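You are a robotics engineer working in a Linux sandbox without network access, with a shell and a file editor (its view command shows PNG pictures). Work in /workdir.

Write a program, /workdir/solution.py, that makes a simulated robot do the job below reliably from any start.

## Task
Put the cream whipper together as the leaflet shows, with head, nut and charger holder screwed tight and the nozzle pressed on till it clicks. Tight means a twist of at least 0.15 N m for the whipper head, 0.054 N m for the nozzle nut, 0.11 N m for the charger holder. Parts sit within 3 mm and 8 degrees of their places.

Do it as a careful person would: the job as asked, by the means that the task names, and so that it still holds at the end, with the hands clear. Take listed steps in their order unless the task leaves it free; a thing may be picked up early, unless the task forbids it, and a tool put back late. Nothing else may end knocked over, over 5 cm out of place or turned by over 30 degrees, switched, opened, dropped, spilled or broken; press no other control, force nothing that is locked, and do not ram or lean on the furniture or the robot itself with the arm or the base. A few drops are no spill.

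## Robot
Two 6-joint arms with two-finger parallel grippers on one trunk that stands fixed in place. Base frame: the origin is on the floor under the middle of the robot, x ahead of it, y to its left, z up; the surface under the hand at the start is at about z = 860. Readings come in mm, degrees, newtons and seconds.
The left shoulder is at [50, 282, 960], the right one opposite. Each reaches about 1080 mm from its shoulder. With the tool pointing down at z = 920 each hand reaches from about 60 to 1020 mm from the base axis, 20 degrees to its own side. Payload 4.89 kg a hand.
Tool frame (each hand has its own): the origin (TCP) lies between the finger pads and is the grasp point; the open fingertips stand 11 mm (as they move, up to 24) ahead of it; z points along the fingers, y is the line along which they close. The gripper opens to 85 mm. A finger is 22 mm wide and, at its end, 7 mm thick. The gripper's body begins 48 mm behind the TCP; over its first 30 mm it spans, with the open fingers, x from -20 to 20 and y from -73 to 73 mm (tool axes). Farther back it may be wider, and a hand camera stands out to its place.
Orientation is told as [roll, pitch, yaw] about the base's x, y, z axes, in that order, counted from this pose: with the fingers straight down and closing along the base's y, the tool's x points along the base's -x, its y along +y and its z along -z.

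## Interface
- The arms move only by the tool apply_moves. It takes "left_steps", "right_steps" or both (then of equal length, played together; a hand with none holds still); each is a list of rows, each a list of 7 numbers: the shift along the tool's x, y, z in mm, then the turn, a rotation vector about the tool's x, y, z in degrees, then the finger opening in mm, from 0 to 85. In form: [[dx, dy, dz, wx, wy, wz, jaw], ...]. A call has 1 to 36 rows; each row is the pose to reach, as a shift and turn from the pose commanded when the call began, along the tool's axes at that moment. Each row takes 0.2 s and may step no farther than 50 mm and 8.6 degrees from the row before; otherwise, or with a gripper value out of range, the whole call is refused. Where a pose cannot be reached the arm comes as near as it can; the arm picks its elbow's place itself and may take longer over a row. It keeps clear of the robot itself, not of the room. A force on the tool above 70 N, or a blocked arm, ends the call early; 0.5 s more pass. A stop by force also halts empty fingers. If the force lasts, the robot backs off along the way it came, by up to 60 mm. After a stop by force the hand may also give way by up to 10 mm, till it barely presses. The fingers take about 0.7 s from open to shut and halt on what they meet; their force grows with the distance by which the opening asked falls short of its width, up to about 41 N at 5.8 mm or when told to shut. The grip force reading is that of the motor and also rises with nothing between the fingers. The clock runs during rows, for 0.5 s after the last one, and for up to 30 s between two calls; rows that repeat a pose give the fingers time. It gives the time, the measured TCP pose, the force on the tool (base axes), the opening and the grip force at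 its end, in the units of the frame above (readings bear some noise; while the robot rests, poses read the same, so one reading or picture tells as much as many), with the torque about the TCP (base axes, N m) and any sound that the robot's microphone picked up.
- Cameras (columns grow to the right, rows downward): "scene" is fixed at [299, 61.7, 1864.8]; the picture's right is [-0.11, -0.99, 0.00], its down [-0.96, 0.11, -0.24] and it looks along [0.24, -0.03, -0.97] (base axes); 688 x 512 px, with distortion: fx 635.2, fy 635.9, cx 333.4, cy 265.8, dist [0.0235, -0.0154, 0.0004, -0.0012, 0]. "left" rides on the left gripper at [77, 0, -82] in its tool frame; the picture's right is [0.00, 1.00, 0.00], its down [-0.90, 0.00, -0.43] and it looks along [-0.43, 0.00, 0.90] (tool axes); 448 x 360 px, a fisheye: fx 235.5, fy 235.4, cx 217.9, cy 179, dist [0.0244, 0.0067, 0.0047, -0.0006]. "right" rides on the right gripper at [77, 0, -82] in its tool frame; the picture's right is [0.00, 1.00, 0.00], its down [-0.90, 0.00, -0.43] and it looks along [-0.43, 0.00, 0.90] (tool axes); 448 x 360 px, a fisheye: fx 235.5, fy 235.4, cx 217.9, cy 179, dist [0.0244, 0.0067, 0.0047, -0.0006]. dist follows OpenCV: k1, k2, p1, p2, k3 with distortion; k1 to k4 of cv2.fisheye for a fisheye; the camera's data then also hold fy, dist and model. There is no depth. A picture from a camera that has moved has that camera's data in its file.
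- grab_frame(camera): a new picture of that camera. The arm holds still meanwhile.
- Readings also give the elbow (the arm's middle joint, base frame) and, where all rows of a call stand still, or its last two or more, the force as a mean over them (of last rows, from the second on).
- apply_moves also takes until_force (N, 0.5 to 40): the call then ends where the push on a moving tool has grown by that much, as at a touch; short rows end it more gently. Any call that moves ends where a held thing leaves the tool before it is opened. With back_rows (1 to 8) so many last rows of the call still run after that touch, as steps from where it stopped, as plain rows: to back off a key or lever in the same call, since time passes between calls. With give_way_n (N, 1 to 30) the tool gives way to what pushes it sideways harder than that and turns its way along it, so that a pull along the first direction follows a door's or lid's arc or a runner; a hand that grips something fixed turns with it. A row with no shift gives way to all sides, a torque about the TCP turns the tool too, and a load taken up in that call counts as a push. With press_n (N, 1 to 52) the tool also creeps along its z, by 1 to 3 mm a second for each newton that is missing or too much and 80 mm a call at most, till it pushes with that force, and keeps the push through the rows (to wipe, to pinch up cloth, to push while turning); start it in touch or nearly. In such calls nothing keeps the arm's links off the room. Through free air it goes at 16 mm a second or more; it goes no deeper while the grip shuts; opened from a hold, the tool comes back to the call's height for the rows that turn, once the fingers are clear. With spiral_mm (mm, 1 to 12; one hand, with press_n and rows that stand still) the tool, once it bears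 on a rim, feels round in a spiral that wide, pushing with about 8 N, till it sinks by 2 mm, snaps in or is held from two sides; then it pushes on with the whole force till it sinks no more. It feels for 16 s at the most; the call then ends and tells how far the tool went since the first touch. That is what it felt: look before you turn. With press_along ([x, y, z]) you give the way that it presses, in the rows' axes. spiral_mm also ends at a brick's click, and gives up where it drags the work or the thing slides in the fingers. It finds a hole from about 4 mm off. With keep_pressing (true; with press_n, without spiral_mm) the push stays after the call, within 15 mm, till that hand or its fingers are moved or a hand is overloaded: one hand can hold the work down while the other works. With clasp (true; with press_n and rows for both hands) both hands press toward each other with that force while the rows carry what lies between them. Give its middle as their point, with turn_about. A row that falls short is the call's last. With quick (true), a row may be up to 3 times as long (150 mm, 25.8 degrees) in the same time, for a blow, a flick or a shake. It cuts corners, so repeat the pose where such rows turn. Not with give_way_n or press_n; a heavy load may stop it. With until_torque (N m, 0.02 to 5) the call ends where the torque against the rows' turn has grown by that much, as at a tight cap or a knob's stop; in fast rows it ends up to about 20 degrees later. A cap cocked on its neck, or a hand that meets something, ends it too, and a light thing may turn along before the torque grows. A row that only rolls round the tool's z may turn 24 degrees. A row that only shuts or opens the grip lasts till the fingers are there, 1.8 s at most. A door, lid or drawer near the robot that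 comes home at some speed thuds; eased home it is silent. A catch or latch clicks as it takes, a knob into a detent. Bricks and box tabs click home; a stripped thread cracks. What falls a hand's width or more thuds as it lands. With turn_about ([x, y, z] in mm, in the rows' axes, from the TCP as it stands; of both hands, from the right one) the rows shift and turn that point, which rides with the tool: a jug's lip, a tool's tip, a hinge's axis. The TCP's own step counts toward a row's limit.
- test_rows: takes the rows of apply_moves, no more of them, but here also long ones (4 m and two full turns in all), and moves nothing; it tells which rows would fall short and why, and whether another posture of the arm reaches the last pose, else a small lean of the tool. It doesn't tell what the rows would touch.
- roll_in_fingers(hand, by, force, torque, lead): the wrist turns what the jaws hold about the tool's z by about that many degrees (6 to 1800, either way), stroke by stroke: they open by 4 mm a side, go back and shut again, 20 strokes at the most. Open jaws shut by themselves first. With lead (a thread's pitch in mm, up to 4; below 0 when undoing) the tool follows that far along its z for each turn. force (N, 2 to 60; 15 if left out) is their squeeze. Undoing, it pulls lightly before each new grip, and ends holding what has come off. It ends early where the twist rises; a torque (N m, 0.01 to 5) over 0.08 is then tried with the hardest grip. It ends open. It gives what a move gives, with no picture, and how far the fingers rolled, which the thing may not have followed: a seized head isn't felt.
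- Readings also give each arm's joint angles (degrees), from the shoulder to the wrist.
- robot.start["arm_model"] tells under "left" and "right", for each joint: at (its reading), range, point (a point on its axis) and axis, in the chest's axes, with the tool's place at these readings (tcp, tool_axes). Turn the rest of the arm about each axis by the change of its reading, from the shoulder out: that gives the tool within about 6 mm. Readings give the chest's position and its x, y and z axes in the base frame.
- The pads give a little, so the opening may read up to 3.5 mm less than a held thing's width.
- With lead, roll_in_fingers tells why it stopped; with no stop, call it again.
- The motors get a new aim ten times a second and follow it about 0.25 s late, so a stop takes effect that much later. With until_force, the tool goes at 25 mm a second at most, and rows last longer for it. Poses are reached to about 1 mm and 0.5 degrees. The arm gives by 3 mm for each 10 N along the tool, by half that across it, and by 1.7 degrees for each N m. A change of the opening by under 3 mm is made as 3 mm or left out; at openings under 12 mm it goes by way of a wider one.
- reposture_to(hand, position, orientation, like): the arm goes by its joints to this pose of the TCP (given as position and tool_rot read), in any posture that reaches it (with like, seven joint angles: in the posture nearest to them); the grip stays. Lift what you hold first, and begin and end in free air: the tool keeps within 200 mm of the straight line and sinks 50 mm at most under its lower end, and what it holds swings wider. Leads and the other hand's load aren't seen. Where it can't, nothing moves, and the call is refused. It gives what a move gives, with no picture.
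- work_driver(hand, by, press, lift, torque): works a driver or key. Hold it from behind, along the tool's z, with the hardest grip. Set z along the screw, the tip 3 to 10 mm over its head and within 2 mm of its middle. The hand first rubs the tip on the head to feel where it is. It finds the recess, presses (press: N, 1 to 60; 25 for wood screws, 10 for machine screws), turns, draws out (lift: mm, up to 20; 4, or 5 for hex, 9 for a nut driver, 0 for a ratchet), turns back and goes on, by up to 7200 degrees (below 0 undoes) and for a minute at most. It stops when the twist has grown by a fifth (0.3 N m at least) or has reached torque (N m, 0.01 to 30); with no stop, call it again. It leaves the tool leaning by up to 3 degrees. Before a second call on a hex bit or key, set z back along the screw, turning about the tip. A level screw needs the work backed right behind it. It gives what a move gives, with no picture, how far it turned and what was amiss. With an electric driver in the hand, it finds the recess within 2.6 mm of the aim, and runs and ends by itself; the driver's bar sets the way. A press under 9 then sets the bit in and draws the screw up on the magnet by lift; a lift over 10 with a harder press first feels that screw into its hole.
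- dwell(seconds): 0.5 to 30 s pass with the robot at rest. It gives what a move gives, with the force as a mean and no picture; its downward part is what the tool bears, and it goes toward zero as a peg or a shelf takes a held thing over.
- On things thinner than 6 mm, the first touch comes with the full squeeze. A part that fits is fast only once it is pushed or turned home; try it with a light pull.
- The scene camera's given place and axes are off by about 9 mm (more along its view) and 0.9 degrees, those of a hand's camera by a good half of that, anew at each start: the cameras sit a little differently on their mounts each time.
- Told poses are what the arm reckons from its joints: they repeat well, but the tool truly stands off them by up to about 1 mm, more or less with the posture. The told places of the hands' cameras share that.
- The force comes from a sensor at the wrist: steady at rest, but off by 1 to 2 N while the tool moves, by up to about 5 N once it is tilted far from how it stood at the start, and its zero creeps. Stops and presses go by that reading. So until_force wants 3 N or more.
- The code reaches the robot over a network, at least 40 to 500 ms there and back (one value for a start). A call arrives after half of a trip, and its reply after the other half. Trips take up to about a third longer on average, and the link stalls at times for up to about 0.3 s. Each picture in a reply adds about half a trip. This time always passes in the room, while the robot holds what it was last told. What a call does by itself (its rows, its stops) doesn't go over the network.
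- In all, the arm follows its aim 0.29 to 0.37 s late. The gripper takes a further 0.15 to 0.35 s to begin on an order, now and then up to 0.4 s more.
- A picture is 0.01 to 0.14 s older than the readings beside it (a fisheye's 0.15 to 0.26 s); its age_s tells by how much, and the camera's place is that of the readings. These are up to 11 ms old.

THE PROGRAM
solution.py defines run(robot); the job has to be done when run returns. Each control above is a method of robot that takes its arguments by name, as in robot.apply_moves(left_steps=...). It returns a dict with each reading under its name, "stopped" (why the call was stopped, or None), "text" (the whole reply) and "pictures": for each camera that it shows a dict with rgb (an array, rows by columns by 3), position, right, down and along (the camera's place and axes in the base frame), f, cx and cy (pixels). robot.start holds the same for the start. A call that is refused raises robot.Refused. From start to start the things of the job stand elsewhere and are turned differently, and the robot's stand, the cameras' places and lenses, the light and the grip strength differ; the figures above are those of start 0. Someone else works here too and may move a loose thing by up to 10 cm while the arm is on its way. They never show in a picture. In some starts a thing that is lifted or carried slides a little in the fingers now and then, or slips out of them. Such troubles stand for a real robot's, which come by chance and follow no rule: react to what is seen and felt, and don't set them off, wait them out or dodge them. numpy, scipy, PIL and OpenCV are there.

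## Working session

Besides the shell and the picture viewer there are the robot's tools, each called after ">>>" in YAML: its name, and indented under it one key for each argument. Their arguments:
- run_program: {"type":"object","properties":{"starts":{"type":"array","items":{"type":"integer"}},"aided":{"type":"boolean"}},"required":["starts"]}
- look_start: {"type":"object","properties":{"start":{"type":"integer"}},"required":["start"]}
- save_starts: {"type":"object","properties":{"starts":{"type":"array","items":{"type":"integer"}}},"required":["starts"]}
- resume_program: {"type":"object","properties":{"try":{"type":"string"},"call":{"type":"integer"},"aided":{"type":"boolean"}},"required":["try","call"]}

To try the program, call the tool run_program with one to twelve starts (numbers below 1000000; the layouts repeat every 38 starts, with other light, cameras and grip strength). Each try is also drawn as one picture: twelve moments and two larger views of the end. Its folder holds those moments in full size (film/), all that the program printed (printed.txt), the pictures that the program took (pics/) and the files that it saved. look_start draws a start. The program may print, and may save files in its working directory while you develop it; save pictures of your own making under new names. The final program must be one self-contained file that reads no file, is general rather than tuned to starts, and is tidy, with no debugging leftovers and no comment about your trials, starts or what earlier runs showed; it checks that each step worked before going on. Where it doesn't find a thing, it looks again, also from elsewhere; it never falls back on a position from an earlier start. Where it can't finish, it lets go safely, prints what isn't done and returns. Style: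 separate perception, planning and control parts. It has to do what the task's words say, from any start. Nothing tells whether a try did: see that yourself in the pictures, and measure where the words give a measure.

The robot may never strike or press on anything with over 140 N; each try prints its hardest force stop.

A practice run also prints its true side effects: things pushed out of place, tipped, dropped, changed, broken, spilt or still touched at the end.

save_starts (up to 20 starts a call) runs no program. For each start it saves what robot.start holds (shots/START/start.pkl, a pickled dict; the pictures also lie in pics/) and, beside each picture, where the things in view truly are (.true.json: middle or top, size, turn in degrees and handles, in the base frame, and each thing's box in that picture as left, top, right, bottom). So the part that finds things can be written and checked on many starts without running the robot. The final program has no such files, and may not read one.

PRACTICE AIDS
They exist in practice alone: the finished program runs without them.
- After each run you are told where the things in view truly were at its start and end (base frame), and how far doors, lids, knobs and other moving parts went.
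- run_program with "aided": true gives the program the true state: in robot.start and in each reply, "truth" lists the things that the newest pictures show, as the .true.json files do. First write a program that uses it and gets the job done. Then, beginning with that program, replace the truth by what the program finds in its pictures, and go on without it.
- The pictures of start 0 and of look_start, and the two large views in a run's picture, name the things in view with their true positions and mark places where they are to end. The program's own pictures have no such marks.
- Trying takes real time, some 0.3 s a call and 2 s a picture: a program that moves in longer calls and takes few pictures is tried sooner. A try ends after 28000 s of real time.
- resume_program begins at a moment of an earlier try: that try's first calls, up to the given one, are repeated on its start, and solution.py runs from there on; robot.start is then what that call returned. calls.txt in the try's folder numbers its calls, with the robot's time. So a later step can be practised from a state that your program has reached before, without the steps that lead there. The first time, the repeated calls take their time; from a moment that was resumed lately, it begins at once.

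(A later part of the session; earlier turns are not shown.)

```bash
cd /workdir && cat src/d_kin.py src/e_plan.py
```

```text
# ======================================================================================
# Planning
# ======================================================================================

class Kinematics:
    """An arm's chain of joints, to tell what it can reach and how its wrist has to wind."""

    JOINTS = [0, 1, 3, 4, 5, 6]
    MARGIN = np.array([5, 5, 14, 5, 5, 6])

    def __init__(self, model, chest):
        self.rest = np.array(model["at"], float)[self.JOINTS]
        self.limits = np.array(model["range"], float)[self.JOINTS]
        self.points = chest.to_world(np.array(model["point"], float)[self.JOINTS])
        self.axes = unit(np.array(model["axis"], float)[self.JOINTS]) @ chest.R.T
        self.tool = chest @ Pose(model["tcp"], Rotation.from_matrix(np.transpose(model["tool_axes"])).as_matrix())

    def forward(self, angles):
        """The tool's pose, and a point on each joint's axis with that axis."""
        R, p, points, axes = np.eye(3), np.zeros(3), [], []
        for point, axis, angle in zip(self.points, self.axes, angles - self.rest):
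            points.append(p + R @ point)
            axes.append(R @ axis)
            R = R @ turn(axis * angle)
            p = points[-1] - R @ point
        return Pose(p, R) @ self.tool, np.array(points), np.array(axes)

    def solve(self, goal):
        """Joint angles for a tool pose in the working posture, or None."""
        angles = self.rest.copy()
        angles[0] += self.axes[0, 2] * wrap(bearing(goal.p - self.points[0]) - bearing(self.tool.p - self.points[0]))
        tool, _, axes = self.forward(angles)
        angles[5] += np.sign(axes[5] @ tool.axis) * turn_vector(tool.R.T @ goal.R)[2]
        for _ in range(25):
            tool, points, axes = self.forward(angles)
            error = np.concatenate([(goal.p - tool.p) / 300, cv2.Rodrigues(goal.R @ tool.R.T)[0].ravel()])
            if np.linalg.norm(error) < 1e-4:
                angles[5] = wrap(angles[5])
                inside = (angles > self.limits[:, 0] + self.MARGIN) & (angles < self.limits[:, 1] - self.MARGIN)
                return angles if inside.all() and 20 < angles[4] < 160 else None
            jacobian = np.vstack([np.cross(axes, tool.p - points).T / 300, axes.T])
            step = np.linalg.solve(jacobian.T @ jacobian + 1e-4 * np.eye(6), jacobian.T @ error)
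            angles = angles + np.degrees(step * min(1.0, 0.5 / np.abs(step).max()))
        return None

    def slack(self, goal):
        """How far the joints stay from their limits and from a stretched wrist in a reachable pose."""
        angles = self.solve(goal)
        return min((angles - self.limits[:, 0]).min(), (self.limits[:, 1] - angles).min(), 80 - abs(angles[4] - 90))

    def path(self, start, angles, goal, stride, twist):
        """Tool poses on the straight line to the goal, turned the way the joints can follow."""
        target = self.solve(goal)
        if target is None:
            return None
        slack = turn_vector(self.forward(angles)[0].R.T @ start.R)
        shares = np.linspace(0, 1, 13)
        turns = Rotation.from_matrix([self.forward(angles + s * (target - angles))[0].R for s in shares])
        fastest = np.degrees((turns[:-1].inv() * turns[1:]).magnitude()).max() * 12 + np.linalg.norm(slack)
        count = int(max(1, np.ceil(np.linalg.norm(goal.p - start.p) / stride), np.ceil(fastest / twist)))
        return [Pose(start.p + s * (goal.p - start.p),
                     self.forward(angles + s * (target - angles))[0].R @ turn((1 - s) * slack))
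                for s in np.arange(1, count) / count] + [goal]


CAMERA_AT = np.array([77.0, 0.0, -82.0])
ENOUGH_ROOM = 12.0
PICK_LEAN, STAND_LEAN = 30.0, -60.0
LYING_STATIONS = {"nut": (1.5, -2), "nozzle": (1.5, 5, -4), "charger": (22, 30), "holder": (20, 32, 42, 4)}

# A way to take a part; a transfer also has the tool pose in which the part is set down again.
Plan = namedtuple("Plan", "merit arm grasp release", defaults=[None])


def hand_boxes(opening):
    """Lowest and highest corners, in the tool's frame, of boxes round the gripper and its camera."""
    half, tip = opening / 2, fingertip(opening)
    finger = [[(-11, half, tip - 38), (11, half + 7.5, tip)],
              [(-14, half, tip - 45), (14, half + 19, tip - 28)]]
    knuckle, wide = min(73, half + 42), 63 + 0.14 * opening
    body = [[(-21, -knuckle, -50), (21, knuckle, tip - 45)], [(-22, -wide, -95), (22, wide, -50)],
            [(-40, -22, -160), (40, 22, -76)], [(-31, -35, -160), (31, 35, -76)],
            [CAMERA_AT - (55, 24, 45), CAMERA_AT + (25, 24, 22)]]
    return np.sort(np.array([*finger, *np.multiply(finger, [1, -1, 1]), *body], float), axis=1)


def corners_of(boxes):
    return np.array([corner for box in boxes for corner in itertools.product(*box.T)])


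def clearance(arm, tool, opening, obstacles, load=None):
    """The least gap between the arm, with what it holds, and the obstacles; very low if out of reach."""
    angles = arm.kinematics.solve(tool)
    if angles is None:
        return -1000.0
    boxes = hand_boxes(opening)
    gaps = [tool.to_world(corners_of(boxes[4:]))[:, 2].min() - BOARD_TOP]
    if load is not None:
        boxes = np.concatenate([boxes, [[load.skin.min(axis=0), load.skin.max(axis=0)]]])
    near = tool.to_local(obstacles)
    near = near[(np.abs(near - [0, 0, -40]) < 170).all(axis=1)]
    if len(near):
        gaps.append(np.maximum(boxes[:, None, 0] - near, near - boxes[:, None, 1]).max(axis=2).min())
    joints = arm.kinematics.forward(angles)[1]
    chain = [joints[2], joints[3], joints[4], joints[5] - tool.axis * 100, joints[5] - tool.axis * 30]
    links = np.vstack([np.linspace(a, b, 4) for a, b in zip(chain, chain[1:])])
    gaps += [cdist(links, obstacles[::3]).min() - 62, links[:, 2].min() - 62 - BOARD_TOP]
    return float(min(gaps))


def way_up(tool):
    """The steepest direction in which the open fingers slide off a part."""
    closing = tool.R[:, 1]
    return unit(Z - closing * closing[2])


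def access(arm, tool, opening, obstacles):
    """The least gap in a tool pose and on the way up from it, as far as it matters."""
    room = ENOUGH_ROOM
    for rise in (0, 25, 55, 90):
        room = min(room, clearance(arm, tool.shifted(way_up(tool) * rise), opening, obstacles))
        if room < -8:
            break
    return room


def ease_of(arm, tool):
    """A small bonus for poses near the arm's own side and the middle of its wrist's range."""
    angles = arm.kinematics.solve(tool)
    return 0.0 if angles is None else arm.side * tool.p[1] / 150 - (angles[5] / 150) ** 2


def route(arm, scene, goal):
    """Waypoints to a goal: up, across above everything in the way, and down."""
    start, obstacles, load = arm.aim, scene.obstacles(), arm.load
    far = flat_distance(start.p, goal.p) > 110
    hanging = np.vstack([corners_of(hand_boxes(arm.opening))] + ([] if load is None else [load.skin]))

    def raised(pose, z):
        heights = np.arange(max(z, pose.p[2]), pose.p[2] - 1e-6, -10)
        return next((pose.at_height(h) for h in heights if arm.reaches(pose.at_height(h))), pose)

    def clear(pose):
        return (pose.to_world(hanging)[:, 2].min() > BOARD_TOP + (85 if far else 20)
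                and clearance(arm, pose, arm.opening, obstacles, load) > (20 if far else 3))

    lowest = min(start.p[2], goal.p[2]) if far else max(start.p[2], goal.p[2])
    for z in np.arange(lowest, 1270, 12):
        up, over = raised(start, z), raised(goal, z)
        angles = arm.kinematics.solve(up)
        path = arm.kinematics.path(up, arm.angles if angles is None else angles, over, 25, 15)
        if path and all(clear(pose) for pose in path[:-1]):
            return [pose for pose, end in ((up, start), (over, goal)) if pose.p[2] > end.p[2] + 0.5] + [goal]
    raise Setback(f"the {arm.name} arm finds no free way")


def viewpoints(arm, scene, thing, count):
    """Tool poses that show a thing close up from different sides, past whatever the hand holds."""
    obstacles, others = scene.obstacles(), [] if thing.shape.name in scene.fitted else scene.others(thing.shape.name)
    face, top = thing.pose.to_world(thing.shape.face), thing.skin[:, 2].max()
    hang, back = (0, 0) if arm.load is None else (arm.load.skin[:, 2].max() - 12, 45)
    best = (0, [])
    for rise in (35, 55, 80, 110, 145, 185):
        good = []
        for yaw in range(0, 360, 30):
            tool = tool_pose([*thing.middle[:2], top + hang + rise], yaw).shifted(heading(yaw) * back)
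            hidden = np.any([other.hides(face, tool.to_world(CAMERA_AT)) for other in others], axis=0)
            if hidden.mean() < 0.2 and clearance(arm, tool, arm.opening, obstacles, arm.load) > 10:
                good.append((arm.kinematics.solve(tool)[5], tool))
        for choice in itertools.combinations(sorted(good, key=lambda entry: entry[0]), count):
            rolls = np.array([roll for roll, _ in choice])
            spread = min(np.diff(rolls).min(), 360 - np.ptp(rolls), 118) - np.abs(rolls).max() / 30
            best = max(best, (spread, choice), key=lambda entry: entry[0])
        if best[0] > 80:
            break
    if not best[1]:
        raise Setback(f"the {arm.name} camera gets no view of the {thing.shape.name}")
    choice = sorted(best[1], key=lambda entry: entry[0], reverse=bool(arm.angles[5] > 0))
    return [tool for _, tool in choice]


def standing_grasp(thing, yaw, lean=0.0, height=None):
    grip, tool = GRIPS[thing.shape.name], tool_pose([0, 0, 0], yaw, lean)
    tips = thing.pose.p + Z * (grip.height if height is None else height)
    return tool.shifted(tips - tool.axis * fingertip(grip.width) + tool.R[:, 1] * grip.off_centre)


def lying_grasp(thing, station, lean, roll, facing=-1):
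    """Jaws across a lying part, their leading corner that far from its foot, rolled about its axis."""
    axis, radius, grip = thing.pose.axis, thing.shape.radius, GRIPS[thing.shape.name]
    tool = tool_pose([0, 0, 0], bearing(facing * axis), lean).turned(axis * roll, np.zeros(3))
    tips = tool.to_world([(x, y, fingertip(grip.width)) for x in (-11, 11) for y in (-1, 1)] *
                         np.array([1, grip.opening / 2 + 7, 1]))
    up = way_up(tool)
    rise = (max(1.3, radius - 9) - radius - tips[:, 2].min()) / up[2]
    return tool.shifted(thing.pose.p + axis * (station - (tips @ axis).min()) + up * rise)


def with_lever(thing, obstacles):
    """The obstacles, and what stands out from the part itself."""
    outside = np.hypot(*thing.shape.skin[:, :2].T) > thing.shape.radius + 1
    return np.vstack([obstacles, thing.skin[outside]])


def plan_pick(arms, scene, name):
    """The best way to take a standing part such that the same arm can also fit it."""
    thing, plans = scene.parts[name], []
    obstacles, above = with_lever(thing, scene.obstacles(name)), scene.home(name).shifted(Z * (SEATS[name].entry + 20))
    for arm in arms:
        if not any(arm.reaches(standing_grasp(above, yaw)) for yaw in (0, 90)):
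            continue
        for lean in (0, 15, -15, 28, -28) if name == "charger" else (0,):
            for yaw in range(0, 360, 10):
                grasp = standing_grasp(thing, yaw, lean)
                room = access(arm, grasp, GRIPS[name].opening, obstacles)
                plans.append(Plan(room + ease_of(arm, grasp) + arm.side * above.pose.p[1] / 150 - abs(lean) / 5,
                                  arm, grasp))
            if max(plan.merit for plan in plans) > 8:
                break
    return best_plan(plans, name)


def best_plan(plans, name):
    plan = max(plans, key=lambda plan: plan.merit, default=None)
    if plan is None or plan.merit < -8:
        raise Setback(f"no hand gets at the {name}")
    return plan


def free_spots(scene, name, near):
    """Places on the board with room all round, the handiest first."""
    grid = level_grid(scene.board, (90, 360), 30).reshape(-1, 3)
    room = cdist(grid[:, :2], np.vstack([thing.skin for thing in scene.others(name)])[::3, :2]).min(axis=1)
    from_whipper = np.linalg.norm(grid - scene.parts["bottle"].pose.p, axis=1)
    cost = (np.linalg.norm(grid - near, axis=1) / 2 + np.abs(from_whipper - 190) + 4 * np.maximum(0, 85 - room)
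            + 2 * np.maximum(0, np.abs(scene.board.to_local(grid)[:, 0] + 15) - 45))
    return [grid[i] for i in np.argsort(cost) if room[i] > 45][:20]


def plan_set_down(arm, scene, load, near):
    """A tool pose that stands the held part on a free spot, or None."""
    name, obstacles = load.shape.name, scene.obstacles(load.shape.name)
    for spot in free_spots(scene, name, near):
        poses = [upright(spot, yaw) @ load.pose.inverse() for yaw in range(0, 360, 15)]
        poses = [pose for pose in poses if arm.reaches(pose.shifted(Z * 150)) and arm.reaches(pose)]
        for pose in sorted(poses, key=lambda pose: -arm.kinematics.slack(pose))[:6]:
            if access(arm, pose, GRIPS[name].opening, obstacles) > 8:
                return pose
    return None


def plan_erect(arms, scene, thing):
    """A transfer that takes a lying part with a leaning hand and stands it up, or None."""
    name, obstacles = thing.shape.name, scene.obstacles(thing.shape.name)
    plans = []
    for arm, (rank, station), roll in itertools.product(arms, enumerate(LYING_STATIONS[name]), (0, 10, -10)):
        if 0 < station < 35:
            grasp = lying_grasp(thing, station, PICK_LEAN, roll)
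            room = access(arm, grasp, GRIPS[name].opening, obstacles)
            if room > 3:
                plans.append(Plan(room + ease_of(arm, grasp) - rank - abs(roll) / 2, arm, grasp))
    for plan in sorted(plans, key=lambda plan: -plan.merit)[:4]:
        release = plan_set_down(plan.arm, scene, thing.seen_from(plan.grasp), thing.middle)
        if release is not None:
            return plan._replace(release=release)
    return None


def plan_relay(arms, scene, thing):
    """A transfer that lays a badly placed part down where it can be stood up."""
    name, obstacles = thing.shape.name, scene.obstacles(thing.shape.name)
    plans = []
    for arm, (rank, station), facing, lean, roll in itertools.product(
            arms, enumerate(LYING_STATIONS[name]), (1, -1), (0, 20, -20), (0, 12, -12)):
        grasp = lying_grasp(thing, station, lean, roll, facing)
        room = access(arm, grasp, GRIPS[name].opening, obstacles)
        plans.append(Plan(room + ease_of(arm, grasp) / 2 - rank / 2 - abs(roll) / 4 - abs(lean) / 15, arm, grasp))
    plan = best_plan(plans, name)
    for spot in free_spots(scene, name, thing.middle):
        for azimuth in scene.board.yaw + np.array([0, 45, -45, 90, -90, 135, -135]):
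            laid = Thing(thing.shape, thing.pose.turned(Z * (azimuth - bearing(thing.pose.axis)), thing.middle))
            laid = laid.shifted(spot + Z * thing.shape.radius - thing.middle)
            release = laid.pose @ thing.pose.inverse() @ plan.grasp
            if access(plan.arm, release, GRIPS[name].opening, obstacles) > 8 and plan_erect(arms, scene, laid):
                return plan._replace(release=release)
    raise Setback(f"there is no room to turn the {name}")


def plan_handling(arms, scene, name):
    """The next thing to do with a loose part so that it ends standing in a hand."""
    thing = scene.parts[name]
    if thing.standing:
        return plan_pick(arms, scene, name)
    return plan_erect(arms, scene, thing) or plan_relay(arms, scene, thing)


def plan_insertion(arm, scene, name):
    """The tool pose with the held part on its seat, the wrist wound back if it is to be screwed."""
    obstacles, home, plans = scene.obstacles(), scene.home(name).pose, []
    for yaw in range(0, 360, 5 if name in THREADS else 15):
        tool = upright(home.p, yaw) @ arm.load.pose.inverse()
        if arm.reaches(tool.shifted(Z * (SEATS[name].entry + 6))) and arm.reaches(tool):
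            if name in THREADS:
                merit = arm.stroke(arm.kinematics.solve(tool))
            else:
                merit = access(arm, tool, GRIPS[name].opening, obstacles) + ease_of(arm, tool) + 100
            plans.append(Plan(merit, arm, tool))
    return best_plan(plans, name).grasp


def plan_regrip(arm, scene, name):
    """The grasp on a part that sits on its seat which leaves the longest stroke."""
    thing, plans = scene.parts[name], []
    obstacles, height = with_lever(thing, scene.obstacles(name)), GRIPS[name].height
    if name in THREADS:
        height = max(height, THREADS[name].lowest + scene.home(name).pose.p[2] - thing.pose.p[2])
    for yaw in range(0, 360, 5):
        grasp = standing_grasp(thing, yaw, height=height)
        angles = arm.kinematics.solve(grasp)
        if angles is not None and arm.stroke(angles) > 150:
            room = clearance(arm, grasp, GRIPS[name].opening, obstacles)
            plans.append(Plan(arm.stroke(angles) + 60 * min(room - (7 if name == "head" else 1), 0) + 300, arm, grasp))
    return best_plan(plans, name).grasp
```

```bash
cd /workdir && cat src/f_arm.py src/g_job.py
```

```text
# ======================================================================================
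# Control
# ======================================================================================

class Link:
    """The robot and its newest readings."""

    def __init__(self, robot):
        self.robot, self.readings = robot, dict(robot.start)

    def call(self, control, **arguments):
        try:
            reply = getattr(self.robot, control)(**arguments)
        except self.robot.Refused as refusal:
            raise Setback(f"{control} was refused: {refusal}") from refusal
        self.readings.update(reply)
        return reply


class Arm:
    """Moves, grips and takes pictures with one arm."""

    MAX_ROWS = 36
    GIVE = 0.48

    def __init__(self, link, name):
        self.link, self.name, self.side = link, name, 1 if name == "left" else -1
        chest = Pose(link.readings["chest position"], np.transpose(link.readings["chest axes"]))
        self.kinematics = Kinematics(link.readings["arm_model"][name], chest)
        self.jaw, self.aim = 85.0, self.pose
        self.mount, self.load = np.zeros(6), None

    def reading(self, what):
        return np.array(self.link.readings[f"{self.name}_{what}"], float)

    @property
    def pose(self):
        return Pose(self.reading("position"),
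                    Rotation.from_euler("xyz", self.reading("tool_rot"), degrees=True).as_matrix() @ TOOL_DOWN)

    @property
    def angles(self):
        return self.reading("joint angles")[Kinematics.JOINTS]

    @property
    def opening(self):
        return float(self.reading("grip_width"))

    def reaches(self, pose):
        return self.kinematics.solve(pose) is not None

    def stroke(self, angles):
        """How far the wrist can still turn clockwise from these joint angles."""
        return 169.0 + self.side * angles[5]

    def follow(self, poses, rest=1, **options):
        """Plays tool poses as rows; returns why they were stopped, or None."""
        count = self.MAX_ROWS - rest
        for first in range(0, len(poses), count):
            batch, base = poses[first:first + count], self.aim.inverse()
            rows = [[*map(float, step.p), *map(float, turn_vector(step.R)), self.jaw]
                    for step in (base @ pose for pose in batch + batch[-1:] * rest)]
            stopped = self.link.call("apply_moves", **{f"{self.name}_steps": rows}, **options)["stopped"]
            self.aim = self.pose if stopped else batch[-1]
            if stopped:
                return stopped
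        return None

    def move(self, *goals, stride=45.0, twist=8.0):
        """Goes through free air, straight from goal to goal."""
        poses, start, angles = [], self.aim, self.angles
        for goal in goals:
            leg = self.kinematics.path(start, angles, goal, stride, twist)
            if leg is None:
                raise Setback(f"the {self.name} arm can't reach there")
            poses, start, angles = poses + leg, goal, self.kinematics.solve(goal)
        stopped = self.follow(poses)
        for _ in range(3):
            miss = goals[-1].inverse() @ self.pose
            off, askew = np.linalg.norm(miss.p), np.linalg.norm(turn_vector(miss.R))
            if stopped or off > 10 or askew > 5:
                raise Setback(f"the {self.name} arm was held up: {stopped}")
            if off < 1.3 and askew < 0.8:
                self.aim = self.aim @ Pose(0.3 * miss.p, turn(0.3 * turn_vector(miss.R)))
                break
            self.aim = self.pose
            stopped = self.follow([goals[-1]])

    def rolled(self, angle, pace):
        """Poses that roll the tool clockwise about its own axis."""
        count = max(1, int(np.ceil(abs(angle) / pace)))
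        return [self.aim @ Pose(R=turn(Z * angle * k / count)) for k in range(1, count + 1)]

    def roll_toward(self, goal):
        angle = self.stroke(self.angles) - self.stroke(self.kinematics.solve(goal))
        if self.follow(self.rolled(angle, 23)):
            raise Setback(f"the {self.name} wrist was held up")

    def set_jaw(self, opening):
        self.jaw = float(np.clip(opening, 0, 85))
        self.follow([self.aim], rest=0)
        return self.opening

    def feel(self, start, step, force=3.0, pace=1.2):
        """Creeps from a pose by a step in the base frame; True if it ended at a touch."""
        count = max(1, int(np.ceil(np.linalg.norm(step) / pace)))
        return bool(self.follow([start.shifted(step * k / count) for k in range(1, count + 1)], until_force=force))

    def press(self, poses, force, **options):
        """Plays rows while pushing along the tool, then takes the push off again."""
        stopped = self.follow(poses, press_n=force, **options)
        self.pushed, self.twist = self.reading("ft_force")[2], self.reading("ft_torque")[2]
        self.depth = self.pose.p[2]
        if not stopped:
            self.aim = self.aim.at_height(self.depth - self.GIVE * self.pushed)
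        return stopped

    def ease(self):
        self.follow([self.aim.at_height(self.pose.p[2])])

    def view(self):
        picture = self.link.call("grab_frame", camera=self.name)["pictures"][self.name]
        return View(picture, self.mount, self.pose, self.opening)


class Cell:
    """Both arms at the table: gets them about and keeps the scene up to date by looking."""

    PARK = np.array([330.0, 450.0, 1200.0])
    STATIONS = (330, 200, 65)

    def __init__(self, robot):
        self.link = Link(robot)
        self.arms = [Arm(self.link, "left"), Arm(self.link, "right")]
        self.scene = None

    def park(self, arm):
        place = tool_pose(self.PARK * [1, arm.side, 1])
        if np.linalg.norm(arm.aim.p - place.p) > 20:
            arm.move(*([place] if self.scene is None else route(arm, self.scene, place)))

    def go(self, arm, goal):
        for other in self.arms:
            if other is not arm:
                self.park(other)
        arm.move(*route(arm, self.scene, goal))

    def nearest_arm(self, p):
        return self.arms[0 if p[1] > 0 else 1]

    def views_from(self, arm, poses):
        views = []
        for pose in poses:
            self.go(arm, pose)
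            views.append(arm.view())
        return views

    def find_table(self):
        """Finds the board from where the hands are, else from other places high above the table."""
        for x, y in [(None, None), (480, 260), (380, 300), (600, 220)]:
            if x is not None:
                for arm in self.arms:
                    arm.move(tool_pose([x, arm.side * y, 1210]))
            board = find_board([arm.view() for arm in self.arms])
            if board is not None:
                self.scene = Scene(board)
                return
        raise Setback("the board with the gasket on its post is not to be seen")

    def sweep(self, arm, across=-25):
        """Views of the arm's own half of the board."""
        board, height = self.scene.board, self.scene.top + 65 - BOARD_TOP
        poses = [tool_pose(board.to_world([across, arm.side * y, height]), board.yaw) for y in self.STATIONS]
        return self.views_from(arm, [pose for pose in poses if arm.reaches(pose)])

    def set_up(self):
        """Finds the bottle, learns how both cameras sit from it, and finds the parts."""
        scene = self.scene
        for across in (-25, 15, -60):
            views = {arm: self.sweep(arm, across) for arm in self.arms}
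            _, bottle = best_of(search(views[arm], BOTTLE, scene, []) for arm in self.arms)
            if bottle is not None and all(self.learn_mount(arm, bottle, views[arm]) for arm in self.arms[::-1]):
                break
        else:
            raise Setback("the bottle is not to be seen")
        self.update([view for arm in self.arms for view in views[arm]])
        for arm in self.arms:
            arm.mount = adjust_mount(views[arm], arm.mount, scene)

    def learn_mount(self, arm, bottle, views):
        """Calibrates a camera over the bottle and adds the views taken for it; False if no bottle is there."""
        bottle = self.scene.parts.get("bottle", bottle)
        above = bottle.pose.p + Z * (BOTTLE.height + 40)
        middle = -arm.side * arm.kinematics.solve(tool_pose(above))[5]
        close = self.views_from(arm, [tool_pose(above, middle + yaw) for yaw in (-120, 0, 120)])
        mount, bottle, share = calibrate(close, bottle)
        if share < 0.55:
            self.scene.parts.pop("bottle", None)
            return False
        arm.mount, self.scene.parts["bottle"] = mount, bottle
        views += close
        for view in views:
            view.set_mount(mount)
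        return True

    def update(self, views):
        """Brings the scene in line with views of the whole board."""
        scene = self.scene
        score, landmark = find_whipper(views, scene)
        if score > SEEN:
            scene.move_whipper(landmark)
        known = scene.fixtures + [scene.parts[name] for name in scene.fitted]
        for name, shape in PARTS.items():
            if name not in scene.fitted:
                score, thing = search(views, shape, scene, known)
                scene.parts.pop(name, None)
                if score > SEEN:
                    scene.parts[name] = thing
                    known.append(thing)

    def survey(self, across):
        self.update([view for arm in self.arms for view in self.sweep(arm, across)])

    def look_at_part(self, arm, name):
        """Measures a loose part close up."""
        scene, thing = self.scene, self.scene.parts[name]
        views = self.views_from(arm, viewpoints(arm, scene, thing, 2 if thing.standing else 3))
        score, seen = best_of(recognise(views, guesses, thing.middle, scene.floors(thing.middle), scene.others(name))
                              for guesses in attitudes(thing.shape))
        if score < SEEN:
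            raise Lost(f"the {name} is no longer where it was")
        scene.parts[name] = seen

    def look_at_whipper(self, arm):
        """Measures the whipper close up; returns the views."""
        scene = self.scene
        for _ in range(3):
            before = scene.landmark
            views = self.views_from(arm, viewpoints(arm, scene, before, 2))
            score, seen = find_whipper(views, scene)
            if score < SEEN:
                break
            scene.move_whipper(seen)
            if flat_distance(seen.pose.p, before.pose.p) < 12:
                return views
        raise Lost("the whipper is no longer where it was")


class Job:
    """Fits the parts one by one, checks each, and tries again where a step goes wrong."""

    TRIES = 7

    def __init__(self, cell):
        self.cell, self.scene, self.arm = cell, cell.scene, cell.arms[0]
        self.offered, self.way_back = set(), None

    def fit(self, name):
        lost = False
        for attempt in range(self.TRIES):
            try:
                if name in self.offered and self.find_on_seat(name):
                    self.resume(name)
                else:
                    if lost or name not in self.scene.parts:
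                        self.cell.survey((-25, 15, -60)[attempt % 3])
                    self.fetch(name)
                    self.insert(name)
                    self.secure(name)
                self.confirm(name)
                return
            except Setback as setback:
                print(f"{name}: {setback}")
                lost = isinstance(setback, Lost)
                self.free_hand()
        raise Setback(f"the {name} could not be fitted")

    def fetch(self, name):
        """Stands the part up if it lies, and takes it from above."""
        for _ in range(4):
            if name not in self.scene.parts:
                raise Lost(f"the {name} is not to be seen")
            self.arm = plan_handling(self.cell.arms, self.scene, name).arm
            self.arm.set_jaw(max(GRIPS[name].opening, 60))
            self.cell.look_at_part(self.arm, name)
            plan = plan_handling([self.arm], self.scene, name)
            self.take(name, plan.grasp)
            self.way_back = plan.grasp
            self.withdraw(20)
            if plan.release is None:
                return
            self.set_down(plan.release)
        raise Setback(f"the {name} does not come to stand")

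    def take(self, name, grasp):
        arm, thing, grip = self.arm, self.scene.parts[name], GRIPS[name]
        drop = way_up(grasp) * (thing.skin[:, 2].max() + 14 - grasp.to_world(Z * fingertip(grip.opening))[2])
        arm.set_jaw(grip.opening)
        self.cell.go(arm, grasp.shifted(drop))
        if arm.feel(grasp.shifted(drop), -drop, force=6, pace=4):
            raise Setback("the fingers met something on the way down")
        score, seen = track([arm.view()], thing, self.scene.others(name), 6)
        if score < SEEN - 0.08:
            raise Lost(f"the {name} is not between the fingers")
        if flat_distance(seen.middle, thing.middle) > 2.5:
            self.scene.parts[name] = seen
            raise Setback(f"the {name} has shifted")
        self.close_on(name)

    def close_on(self, name):
        arm, grip = self.arm, GRIPS[name]
        if abs(arm.set_jaw(0) - grip.width) > 2.5:
            raise Setback(f"the jaws did not close on the {name} as they should")
        load = self.scene.parts.pop(name).seen_from(arm.pose)
        between_pads = load.pose.to_world(Z * load.pose.to_local(Z * 16)[2])
        arm.load = load.shifted(-Y * (between_pads[1] + grip.off_centre))

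    def let_go(self, opening=None):
        """Opens the jaws and enters the part in the scene where it was held."""
        arm, name = self.arm, self.arm.load.shape.name
        self.scene.parts[name], arm.load, self.way_back = arm.load.carried_by(arm.pose), None, None
        arm.ease()
        arm.set_jaw(opening or GRIPS[name].opening)

    def withdraw(self, height):
        arm = self.arm
        arm.follow([arm.aim.shifted(way_up(arm.aim) * height * share) for share in (0.1, 0.3, 0.6, 1)])

    def set_down(self, release):
        arm, name = self.arm, self.arm.load.shape.name
        self.cell.go(arm, release.shifted(Z * 12))
        self.check_width()
        arm.feel(release.shifted(Z * 12), -Z * 17)
        self.let_go()
        self.withdraw(self.scene.parts[name].skin[:, 2].max() - BOARD_TOP + 15)

    def check_width(self):
        name = self.arm.load.shape.name
        if self.arm.opening < GRIPS[name].width - 3.5:
            self.arm.load = None
            raise Lost(f"the {name} has slipped out")

    def insert(self, name):
        """Carries the held part to its seat and lowers it until it bears."""
        arm, seat = self.arm, SEATS[name]
        views = self.cell.look_at_whipper(arm)
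        self.check_width()
        score, load = check_hold(views, arm.load)
        seated = plan_insertion(arm, self.scene, name)
        start = seated.shifted(Z * (seat.entry + 6))
        self.cell.go(arm, start)
        self.offered.add(name)
        self.check_width()
        if name == "gasket":
            arm.feel(start, -Z * 6)
        else:
            touched = arm.feel(start, -Z * (seat.entry + 6 - seat.touch + 5))
            if not touched or abs(arm.pose.p[2] - seated.p[2] - seat.touch) > 3.5:
                raise Setback(f"the {name} does not go onto its seat")
        self.way_back = None

    def secure(self, name):
        if name in THREADS:
            self.screw(name)
        elif name == "nozzle":
            self.snap_on()
        self.let_go(16 if name == "gasket" else None)
        self.withdraw(45 if name == "head" else 30)

    def screw(self, name):
        arm, thread, home = self.arm, THREADS[name], self.scene.home(name).pose.p
        foot = arm.load.carried_by(arm.pose).pose.p[2]
        for _ in range(int(SEATS[name].touch / thread.pitch * 1.5) + 6):
            stroke = arm.stroke(arm.angles)
            stopped = arm.press(arm.rolled(stroke - 2, 12), thread.press, until_torque=thread.snug)
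            self.check_width()
            foot = max(foot - thread.pitch * (stroke - arm.stroke(arm.angles)) / 360, home[2])
            self.let_go()
            self.scene.parts[name] = Thing(PARTS[name], upright([*home[:2], foot], self.scene.parts[name].pose.yaw))
            self.withdraw(thread.lift)
            zero = self.regrip(name)
            if stopped and self.tighten(thread, zero):
                return
        raise Setback(f"the {name} does not come tight")

    def regrip(self, name):
        """Takes hold of a seated part with the wrist wound back; returns the torque sensor's zero."""
        arm = self.arm
        grasp = plan_regrip(arm, self.scene, name)
        arm.roll_toward(grasp)
        above = grasp.at_height(arm.aim.p[2])
        if arm.feel(above, grasp.p - above.p, force=6, pace=4):
            raise Setback("the fingers met something on the way down")
        zero = arm.reading("ft_torque")[2]
        self.close_on(name)
        return zero

    def tighten(self, thread, zero):
        arm = self.arm
        for _ in range(9):
            arm.press(arm.rolled(3, 3), thread.bear)
            if abs(arm.twist - zero) > thread.tight:
                return True
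        return False

    def snap_on(self):
        arm = self.arm
        for force in (28, 36):
            arm.press([arm.aim] * 6, force)
            if "snap" in self.cell.link.readings["text"]:
                return
        raise Setback("the nozzle does not click")

    def find_on_seat(self, name):
        """Looks whether the part sits on the whipper; if so, enters it in the scene as it is seen."""
        scene = self.scene
        believed = scene.parts.get(name, scene.home(name))
        scene.parts[name] = Thing(believed.shape, upright(scene.home(name).pose.p, believed.pose.yaw))
        scene.fitted.append(name)
        try:
            self.arm.set_jaw(70)
            views = self.cell.look_at_whipper(self.arm)
            others = [scene.parts[other] for other in scene.fitted[1:-1] if other not in COVERED_BY.get(name, ())]
            score, seen = gauge(views, scene.parts[name], others, min(SEATS[name].entry, 14))
        except Lost:
            score, seen = 0.0, None
        finally:
            scene.fitted.pop()
        scene.parts[name] = seen if score > SEEN else believed
        return score > SEEN

    def resume(self, name):
        if name in THREADS or name == "nozzle":
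            self.take(name, plan_regrip(self.arm, self.scene, name))
            self.secure(name)

    def confirm(self, name):
        scene = self.scene
        if not self.find_on_seat(name):
            scene.parts.pop(name, None)
            raise Lost(f"the {name} is not on the whipper")
        scene.parts[name] = Thing(PARTS[name], upright(scene.home(name).pose.p, scene.parts[name].pose.yaw))
        scene.fitted.append(name)

    def free_hand(self):
        """Puts back what the hand holds, or leaves it on its seat, and draws the hand away."""
        arm = self.arm
        if arm.load is not None and self.way_back is not None:
            self.withdraw(SEATS[arm.load.shape.name].entry + 10)
            self.set_down(self.way_back)
            return
        if arm.load is not None:
            self.let_go()
        elif arm.jaw < 10:
            arm.set_jaw(arm.opening + 12)
        self.withdraw(50)


def run(robot):
    cell = Cell(robot)
    try:
        cell.find_table()
        cell.set_up()
        job = Job(cell)
        for name in SEATS:
            job.fit(name)
    except Setback as setback:
        print(setback)
    for arm in cell.arms:
        cell.park(arm)
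```

```bash
cd /workdir && cat dev/log.py dev/dbg.py dev/build.py dev/off.py; ls runs | tail -20
```

```text
import time as _time, traceback as _tb
_LOG=open('log.txt','w'); _S={'link':None,'T':{},'n':0,'views':[],'cell':None}
def _l(*a):
    c=_S['link'].readings['clock'] if _S['link'] else 0
    print(f"[{_S['n']} {c:.0f}]",*a,file=_LOG,flush=True)
def _th(t):
    if t is None: return 'None'
    s=f"{t.shape.name} {np.round(t.pose.p,1)} "+(f"yaw{t.pose.yaw:.0f} tilt{np.degrees(np.arccos(min(1,t.pose.axis[2]))):.1f}" if t.standing else f"az{bearing(t.pose.axis):.0f}")
    g=_S['T'].get(NAMES.get(t.shape.name))
    if g:
        c=t.middle+(t.pose.R[:,1]*8 if t.shape is HEAD else 0)
        s+=f" | true d{np.round(c[:2]-g['centre'][:2],1)} z{g['foot_top_z']} tilt{g['tilt']}"
    return s
_call=Link.call
def _c(self,control,**kw):
    _S['link']=self; _S['n']+=1
    r=_call(self,control,**kw)
    for t in r.get('truth') or []:
        if t['name'] in NAMES.values():
            o=_S['T'].get(t['name'])
            if o and np.linalg.norm(np.subtract(o['centre'],t['centre']))>2.5 and not any(a.load is not None and NAMES[a.load.shape.name]==t['name'] for a in _S['cell'].arms): _l('   TRUTH',t['name'],o['centre'],'->',t['centre'],'tilt',t['tilt'])
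            _S['T'][t['name']]=t
    extra=[x[:140] for x in r['text'].split('\n') if x.startswith('heard')]
    if control=='apply_moves':
        h='left' if 'left_steps' in kw else 'right'; o={k:v for k,v in kw.items() if not k.endswith('steps')}
        if o or r['stopped'] or extra or len(kw[h+'_steps'])==1: _l('  mv',h[0],len(kw[h+'_steps']),*[f'{k[:9]}={v}' for k,v in o.items()],r[h+'_position'],r[h+'_tool_rot'][2],'F',r[h+'_ft_force'],'Tz',r[h+'_ft_torque'][2],'w',r[h+'_grip_width'],(r['stopped'] or '')[:45],*extra)
    return r
Link.call=_c
_view=Arm.view
def _v(self):
    v=_view(self); v.n=_S['n']
    _S['views'].append(dict(n=v.n,arm=self.name,tool=(v.tool.p,v.tool.R),opening=self.opening,mount=self.mount,load=self.load and (self.load.shape.name,self.load.pose.p,self.load.pose.R),truth=dict(_S['T']),
        parts={k:(t.pose.p,t.pose.R) for k,t in _S['cell'].scene.parts.items()} if _S['cell'].scene else {},fitted=list(_S['cell'].scene.fitted) if _S['cell'].scene else [],board=_S['cell'].scene and (_S['cell'].scene.board.p,_S['cell'].scene.board.R)))
    return v
Arm.view=_v
_depth=[0]
def _wrap(name,fmt):
    f=globals()[name]
    def g(*a,**k):
        _depth[0]+=1; t0=_time.process_time()
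        try: r=f(*a,**k)
        finally: _depth[0]-=1
        if _depth[0]==0: _l(name,fmt(r,*a),f'({_time.process_time()-t0:.1f}s)')
        return r
    globals()[name]=g
_st=lambda r,vs,*a:f"{[v.n for v in vs] if len(vs)<4 else len(vs)} {r[0]:.2f} {_th(r[1])}"
for _n in('search','recognise','track','find_whipper','gauge'): _wrap(_n,_st)
def _hold(r,vs,load):
    d=load.pose.inverse()@r[1].pose; s=f"{[v.n for v in vs]} {r[0]:.2f} {load.shape.name} load{np.round(load.pose.p,1)} d{np.round(r[1].pose.p-load.pose.p,1)} tilt{np.round(turn_vector(r[1].pose.R@load.pose.R.T),1)}"
    return s+' || '+_th(load.carried_by(vs[-1].tool))
_wrap('check_hold',_hold)
_wrap('calibrate',lambda r,*a:f"{r[0]} {r[2]:.2f} {_th(r[1])}"); _wrap('adjust_mount',lambda r,*a:r); _wrap('find_board',lambda r,*a:r and (r.p,r.yaw))
_ps=lambda p:p and f"{np.round(p.p,1)} yaw{bearing(-p.R[:,0]):.0f} ax{np.round(p.axis,2)}"
_wrap('plan_handling',lambda r,*a:f"{a[2]} {r.arm.name} merit {r.merit:.1f} {_ps(r.grasp)} -> {_ps(r.release)}")
for _n in('plan_insertion','plan_regrip'): _wrap(_n,lambda r,*a:_ps(r))
def _meth(cls,name):
    f=getattr(cls,name)
    def g(self,*a,**k):
        _l('>',name,*[x for x in a if isinstance(x,str)])
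        try: return f(self,*a,**k)
        except Setback as e: _l('!! in',name,e); raise
    setattr(cls,name,g)
for _n in('fit','fetch','take','set_down','insert','secure','tighten','confirm','resume','free_hand'): _meth(Job,_n)
_meth(Cell,'survey')
_ci=Cell.__init__
def _cinit(self,robot): _S['cell']=self; _ci(self,robot)
Cell.__init__=_cinit
_run=run
def run(robot):
    try: _run(robot)
    except Exception: _l(_tb.format_exc()); print(_tb.format_exc()[-600:])
    finally:
        pickle.dump(_S['views'],open('views.pkl','wb')); sc=_S['cell'].scene
        print('END',_S['n'],_S['link'].readings['clock'],sc and sc.fitted[-1]); _l('END',sc and sc.fitted)
import pickle
np.set_printoptions(precision=2,suppress=True,linewidth=200)
NAMES={'bottle':'whipper bottle','tube':'measuring tube','gasket':'head gasket','head':'whipper head','nut':'nozzle nut','nozzle':'piping nozzle','charger':'gas charger','holder':'charger holder'}
def show(a,tag=''):
    l=a.link.readings; h=a.name
    print(f"{tag:10s} t{l['clock']}",l[h+'_position'],l[h+'_tool_rot'],'F',l[h+'_ft_force'],'T',l[h+'_ft_torque'],'w',l[h+'_grip_width'],l[h+'_grasp_force'],'|',(l['stopped'] or '')[:38],*[x[:150] for x in l['text'].split('\n') if not x.startswith(('left','right','chest','clock','stopped'))])
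def tr(link,name):
    for t in link.readings.get('truth') or []:
        if t['name']==NAMES[name]: return t
def ptruth(link,*names):
    for n in names:
        t=tr(link,n); print('   truth',n,t and (t['centre'],t['yaw'],t['tilt'],t['foot_top_z']))
def overlay(view,things,others=(),S=400,half=None,c=None):
    uv=[view.outline(t,[o for o in list(things)+list(others) if o is not t])[1] for t in things]; uv=np.vstack(uv+[np.zeros((0,2))])
    if len(uv)==0: uv=np.array([[0,0],view.size])
    c=(uv.min(0)+uv.max(0))/2 if c is None else np.array(c); half=half or (uv.max(0)-uv.min(0)).max()/2*1.3+6
    sc=S/2/half; M=np.array([[sc,0,S/2-c[0]*sc],[0,sc,S/2-c[1]*sc]])
    im=cv2.warpAffine(np.ascontiguousarray(view.rgb[:,:,::-1]),M,(S,S),flags=cv2.INTER_CUBIC)
    for q in uv: cv2.circle(im,tuple(int(v*16) for v in (q-c)*sc+S/2),16,(0,255,0),-1,cv2.LINE_AA,4)
    return im
def mont(ims,cols,out):
    ims=list(ims)+[ims[0]*0]*(-len(ims)%cols); cv2.imwrite(out,np.vstack([np.hstack(ims[i:i+cols]) for i in range(0,len(ims),cols)]))
import sys,glob
src=''.join(open(f).read() for f in sorted(glob.glob('/workdir/src/*.py')))
open('/workdir/dev/core.py','w').write(src)
for f in sys.argv[1:]: src+='\n'+open('/workdir/dev/'+f).read()
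open('/workdir/solution.py','w').write(src.rstrip('\n')+'\n')
import sys,json,glob,pickle,time; sys.path.insert(0,'/workdir/dev')
exec(open('/workdir/dev/core.py').read()); exec(open('/workdir/dev/dbg.py').read())
CAM=Pose([77,0,-82],np.column_stack([[0,1,0],unit([-.903,0,-.43]),unit([-.43,0,.903])]))
def load(path,mount=np.zeros(6),opening=85):
    d=json.load(open(path.replace('.png','')+'.json')); d['rgb']=cv2.imread(path.replace('.png','')+'.png')[:,:,::-1].copy()
    v=View(d,mount,None,opening); v.tool=v.told@CAM.inverse()
    return v
def dataset(n):
    f=glob.glob(f'/workdir/runs/*_start{n}/data.pkl'); return pickle.load(open(sorted(f)[-1],'rb'))
def asview(d,mount=np.zeros(6)):
    return View(d['pic'],mount,Pose(*d['tool']) if d['tool'] else None,d['opening'])
def startviews(n):
    s=pickle.load(open(f'/workdir/shots/{n}/start.pkl','rb'))
    return [View(s['pictures'][h],np.zeros(6),tool_pose(s[h+'_position']),85) for h in('left','right')]
def starttruth(n):
    T={}
    for f in glob.glob(f'/workdir/shots/{n}/pics/*.true.json'):
        d=json.load(open(f)); d=d if isinstance(d,list) else d.get('things') or list(d.values())[0]
        for t in d: T[t['name']]=t
    return T
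SETS=[38,39,40,41,43,44,45,46,47]
SHAPES={s.name:s for s in (BOTTLE,TUBE,GASKET,HEAD,NUT,NOZZLE,CHARGER,HOLDER)}
016_start0
017_start0
018_start0
019_start0
020_start0
021_start0
022_start0
023_start0
024_start0
025_start0
026_start38
026_start39
026_start40
026_start41
026_start42
026_start43
026_start44
026_start45
026_start46
026_start47
```

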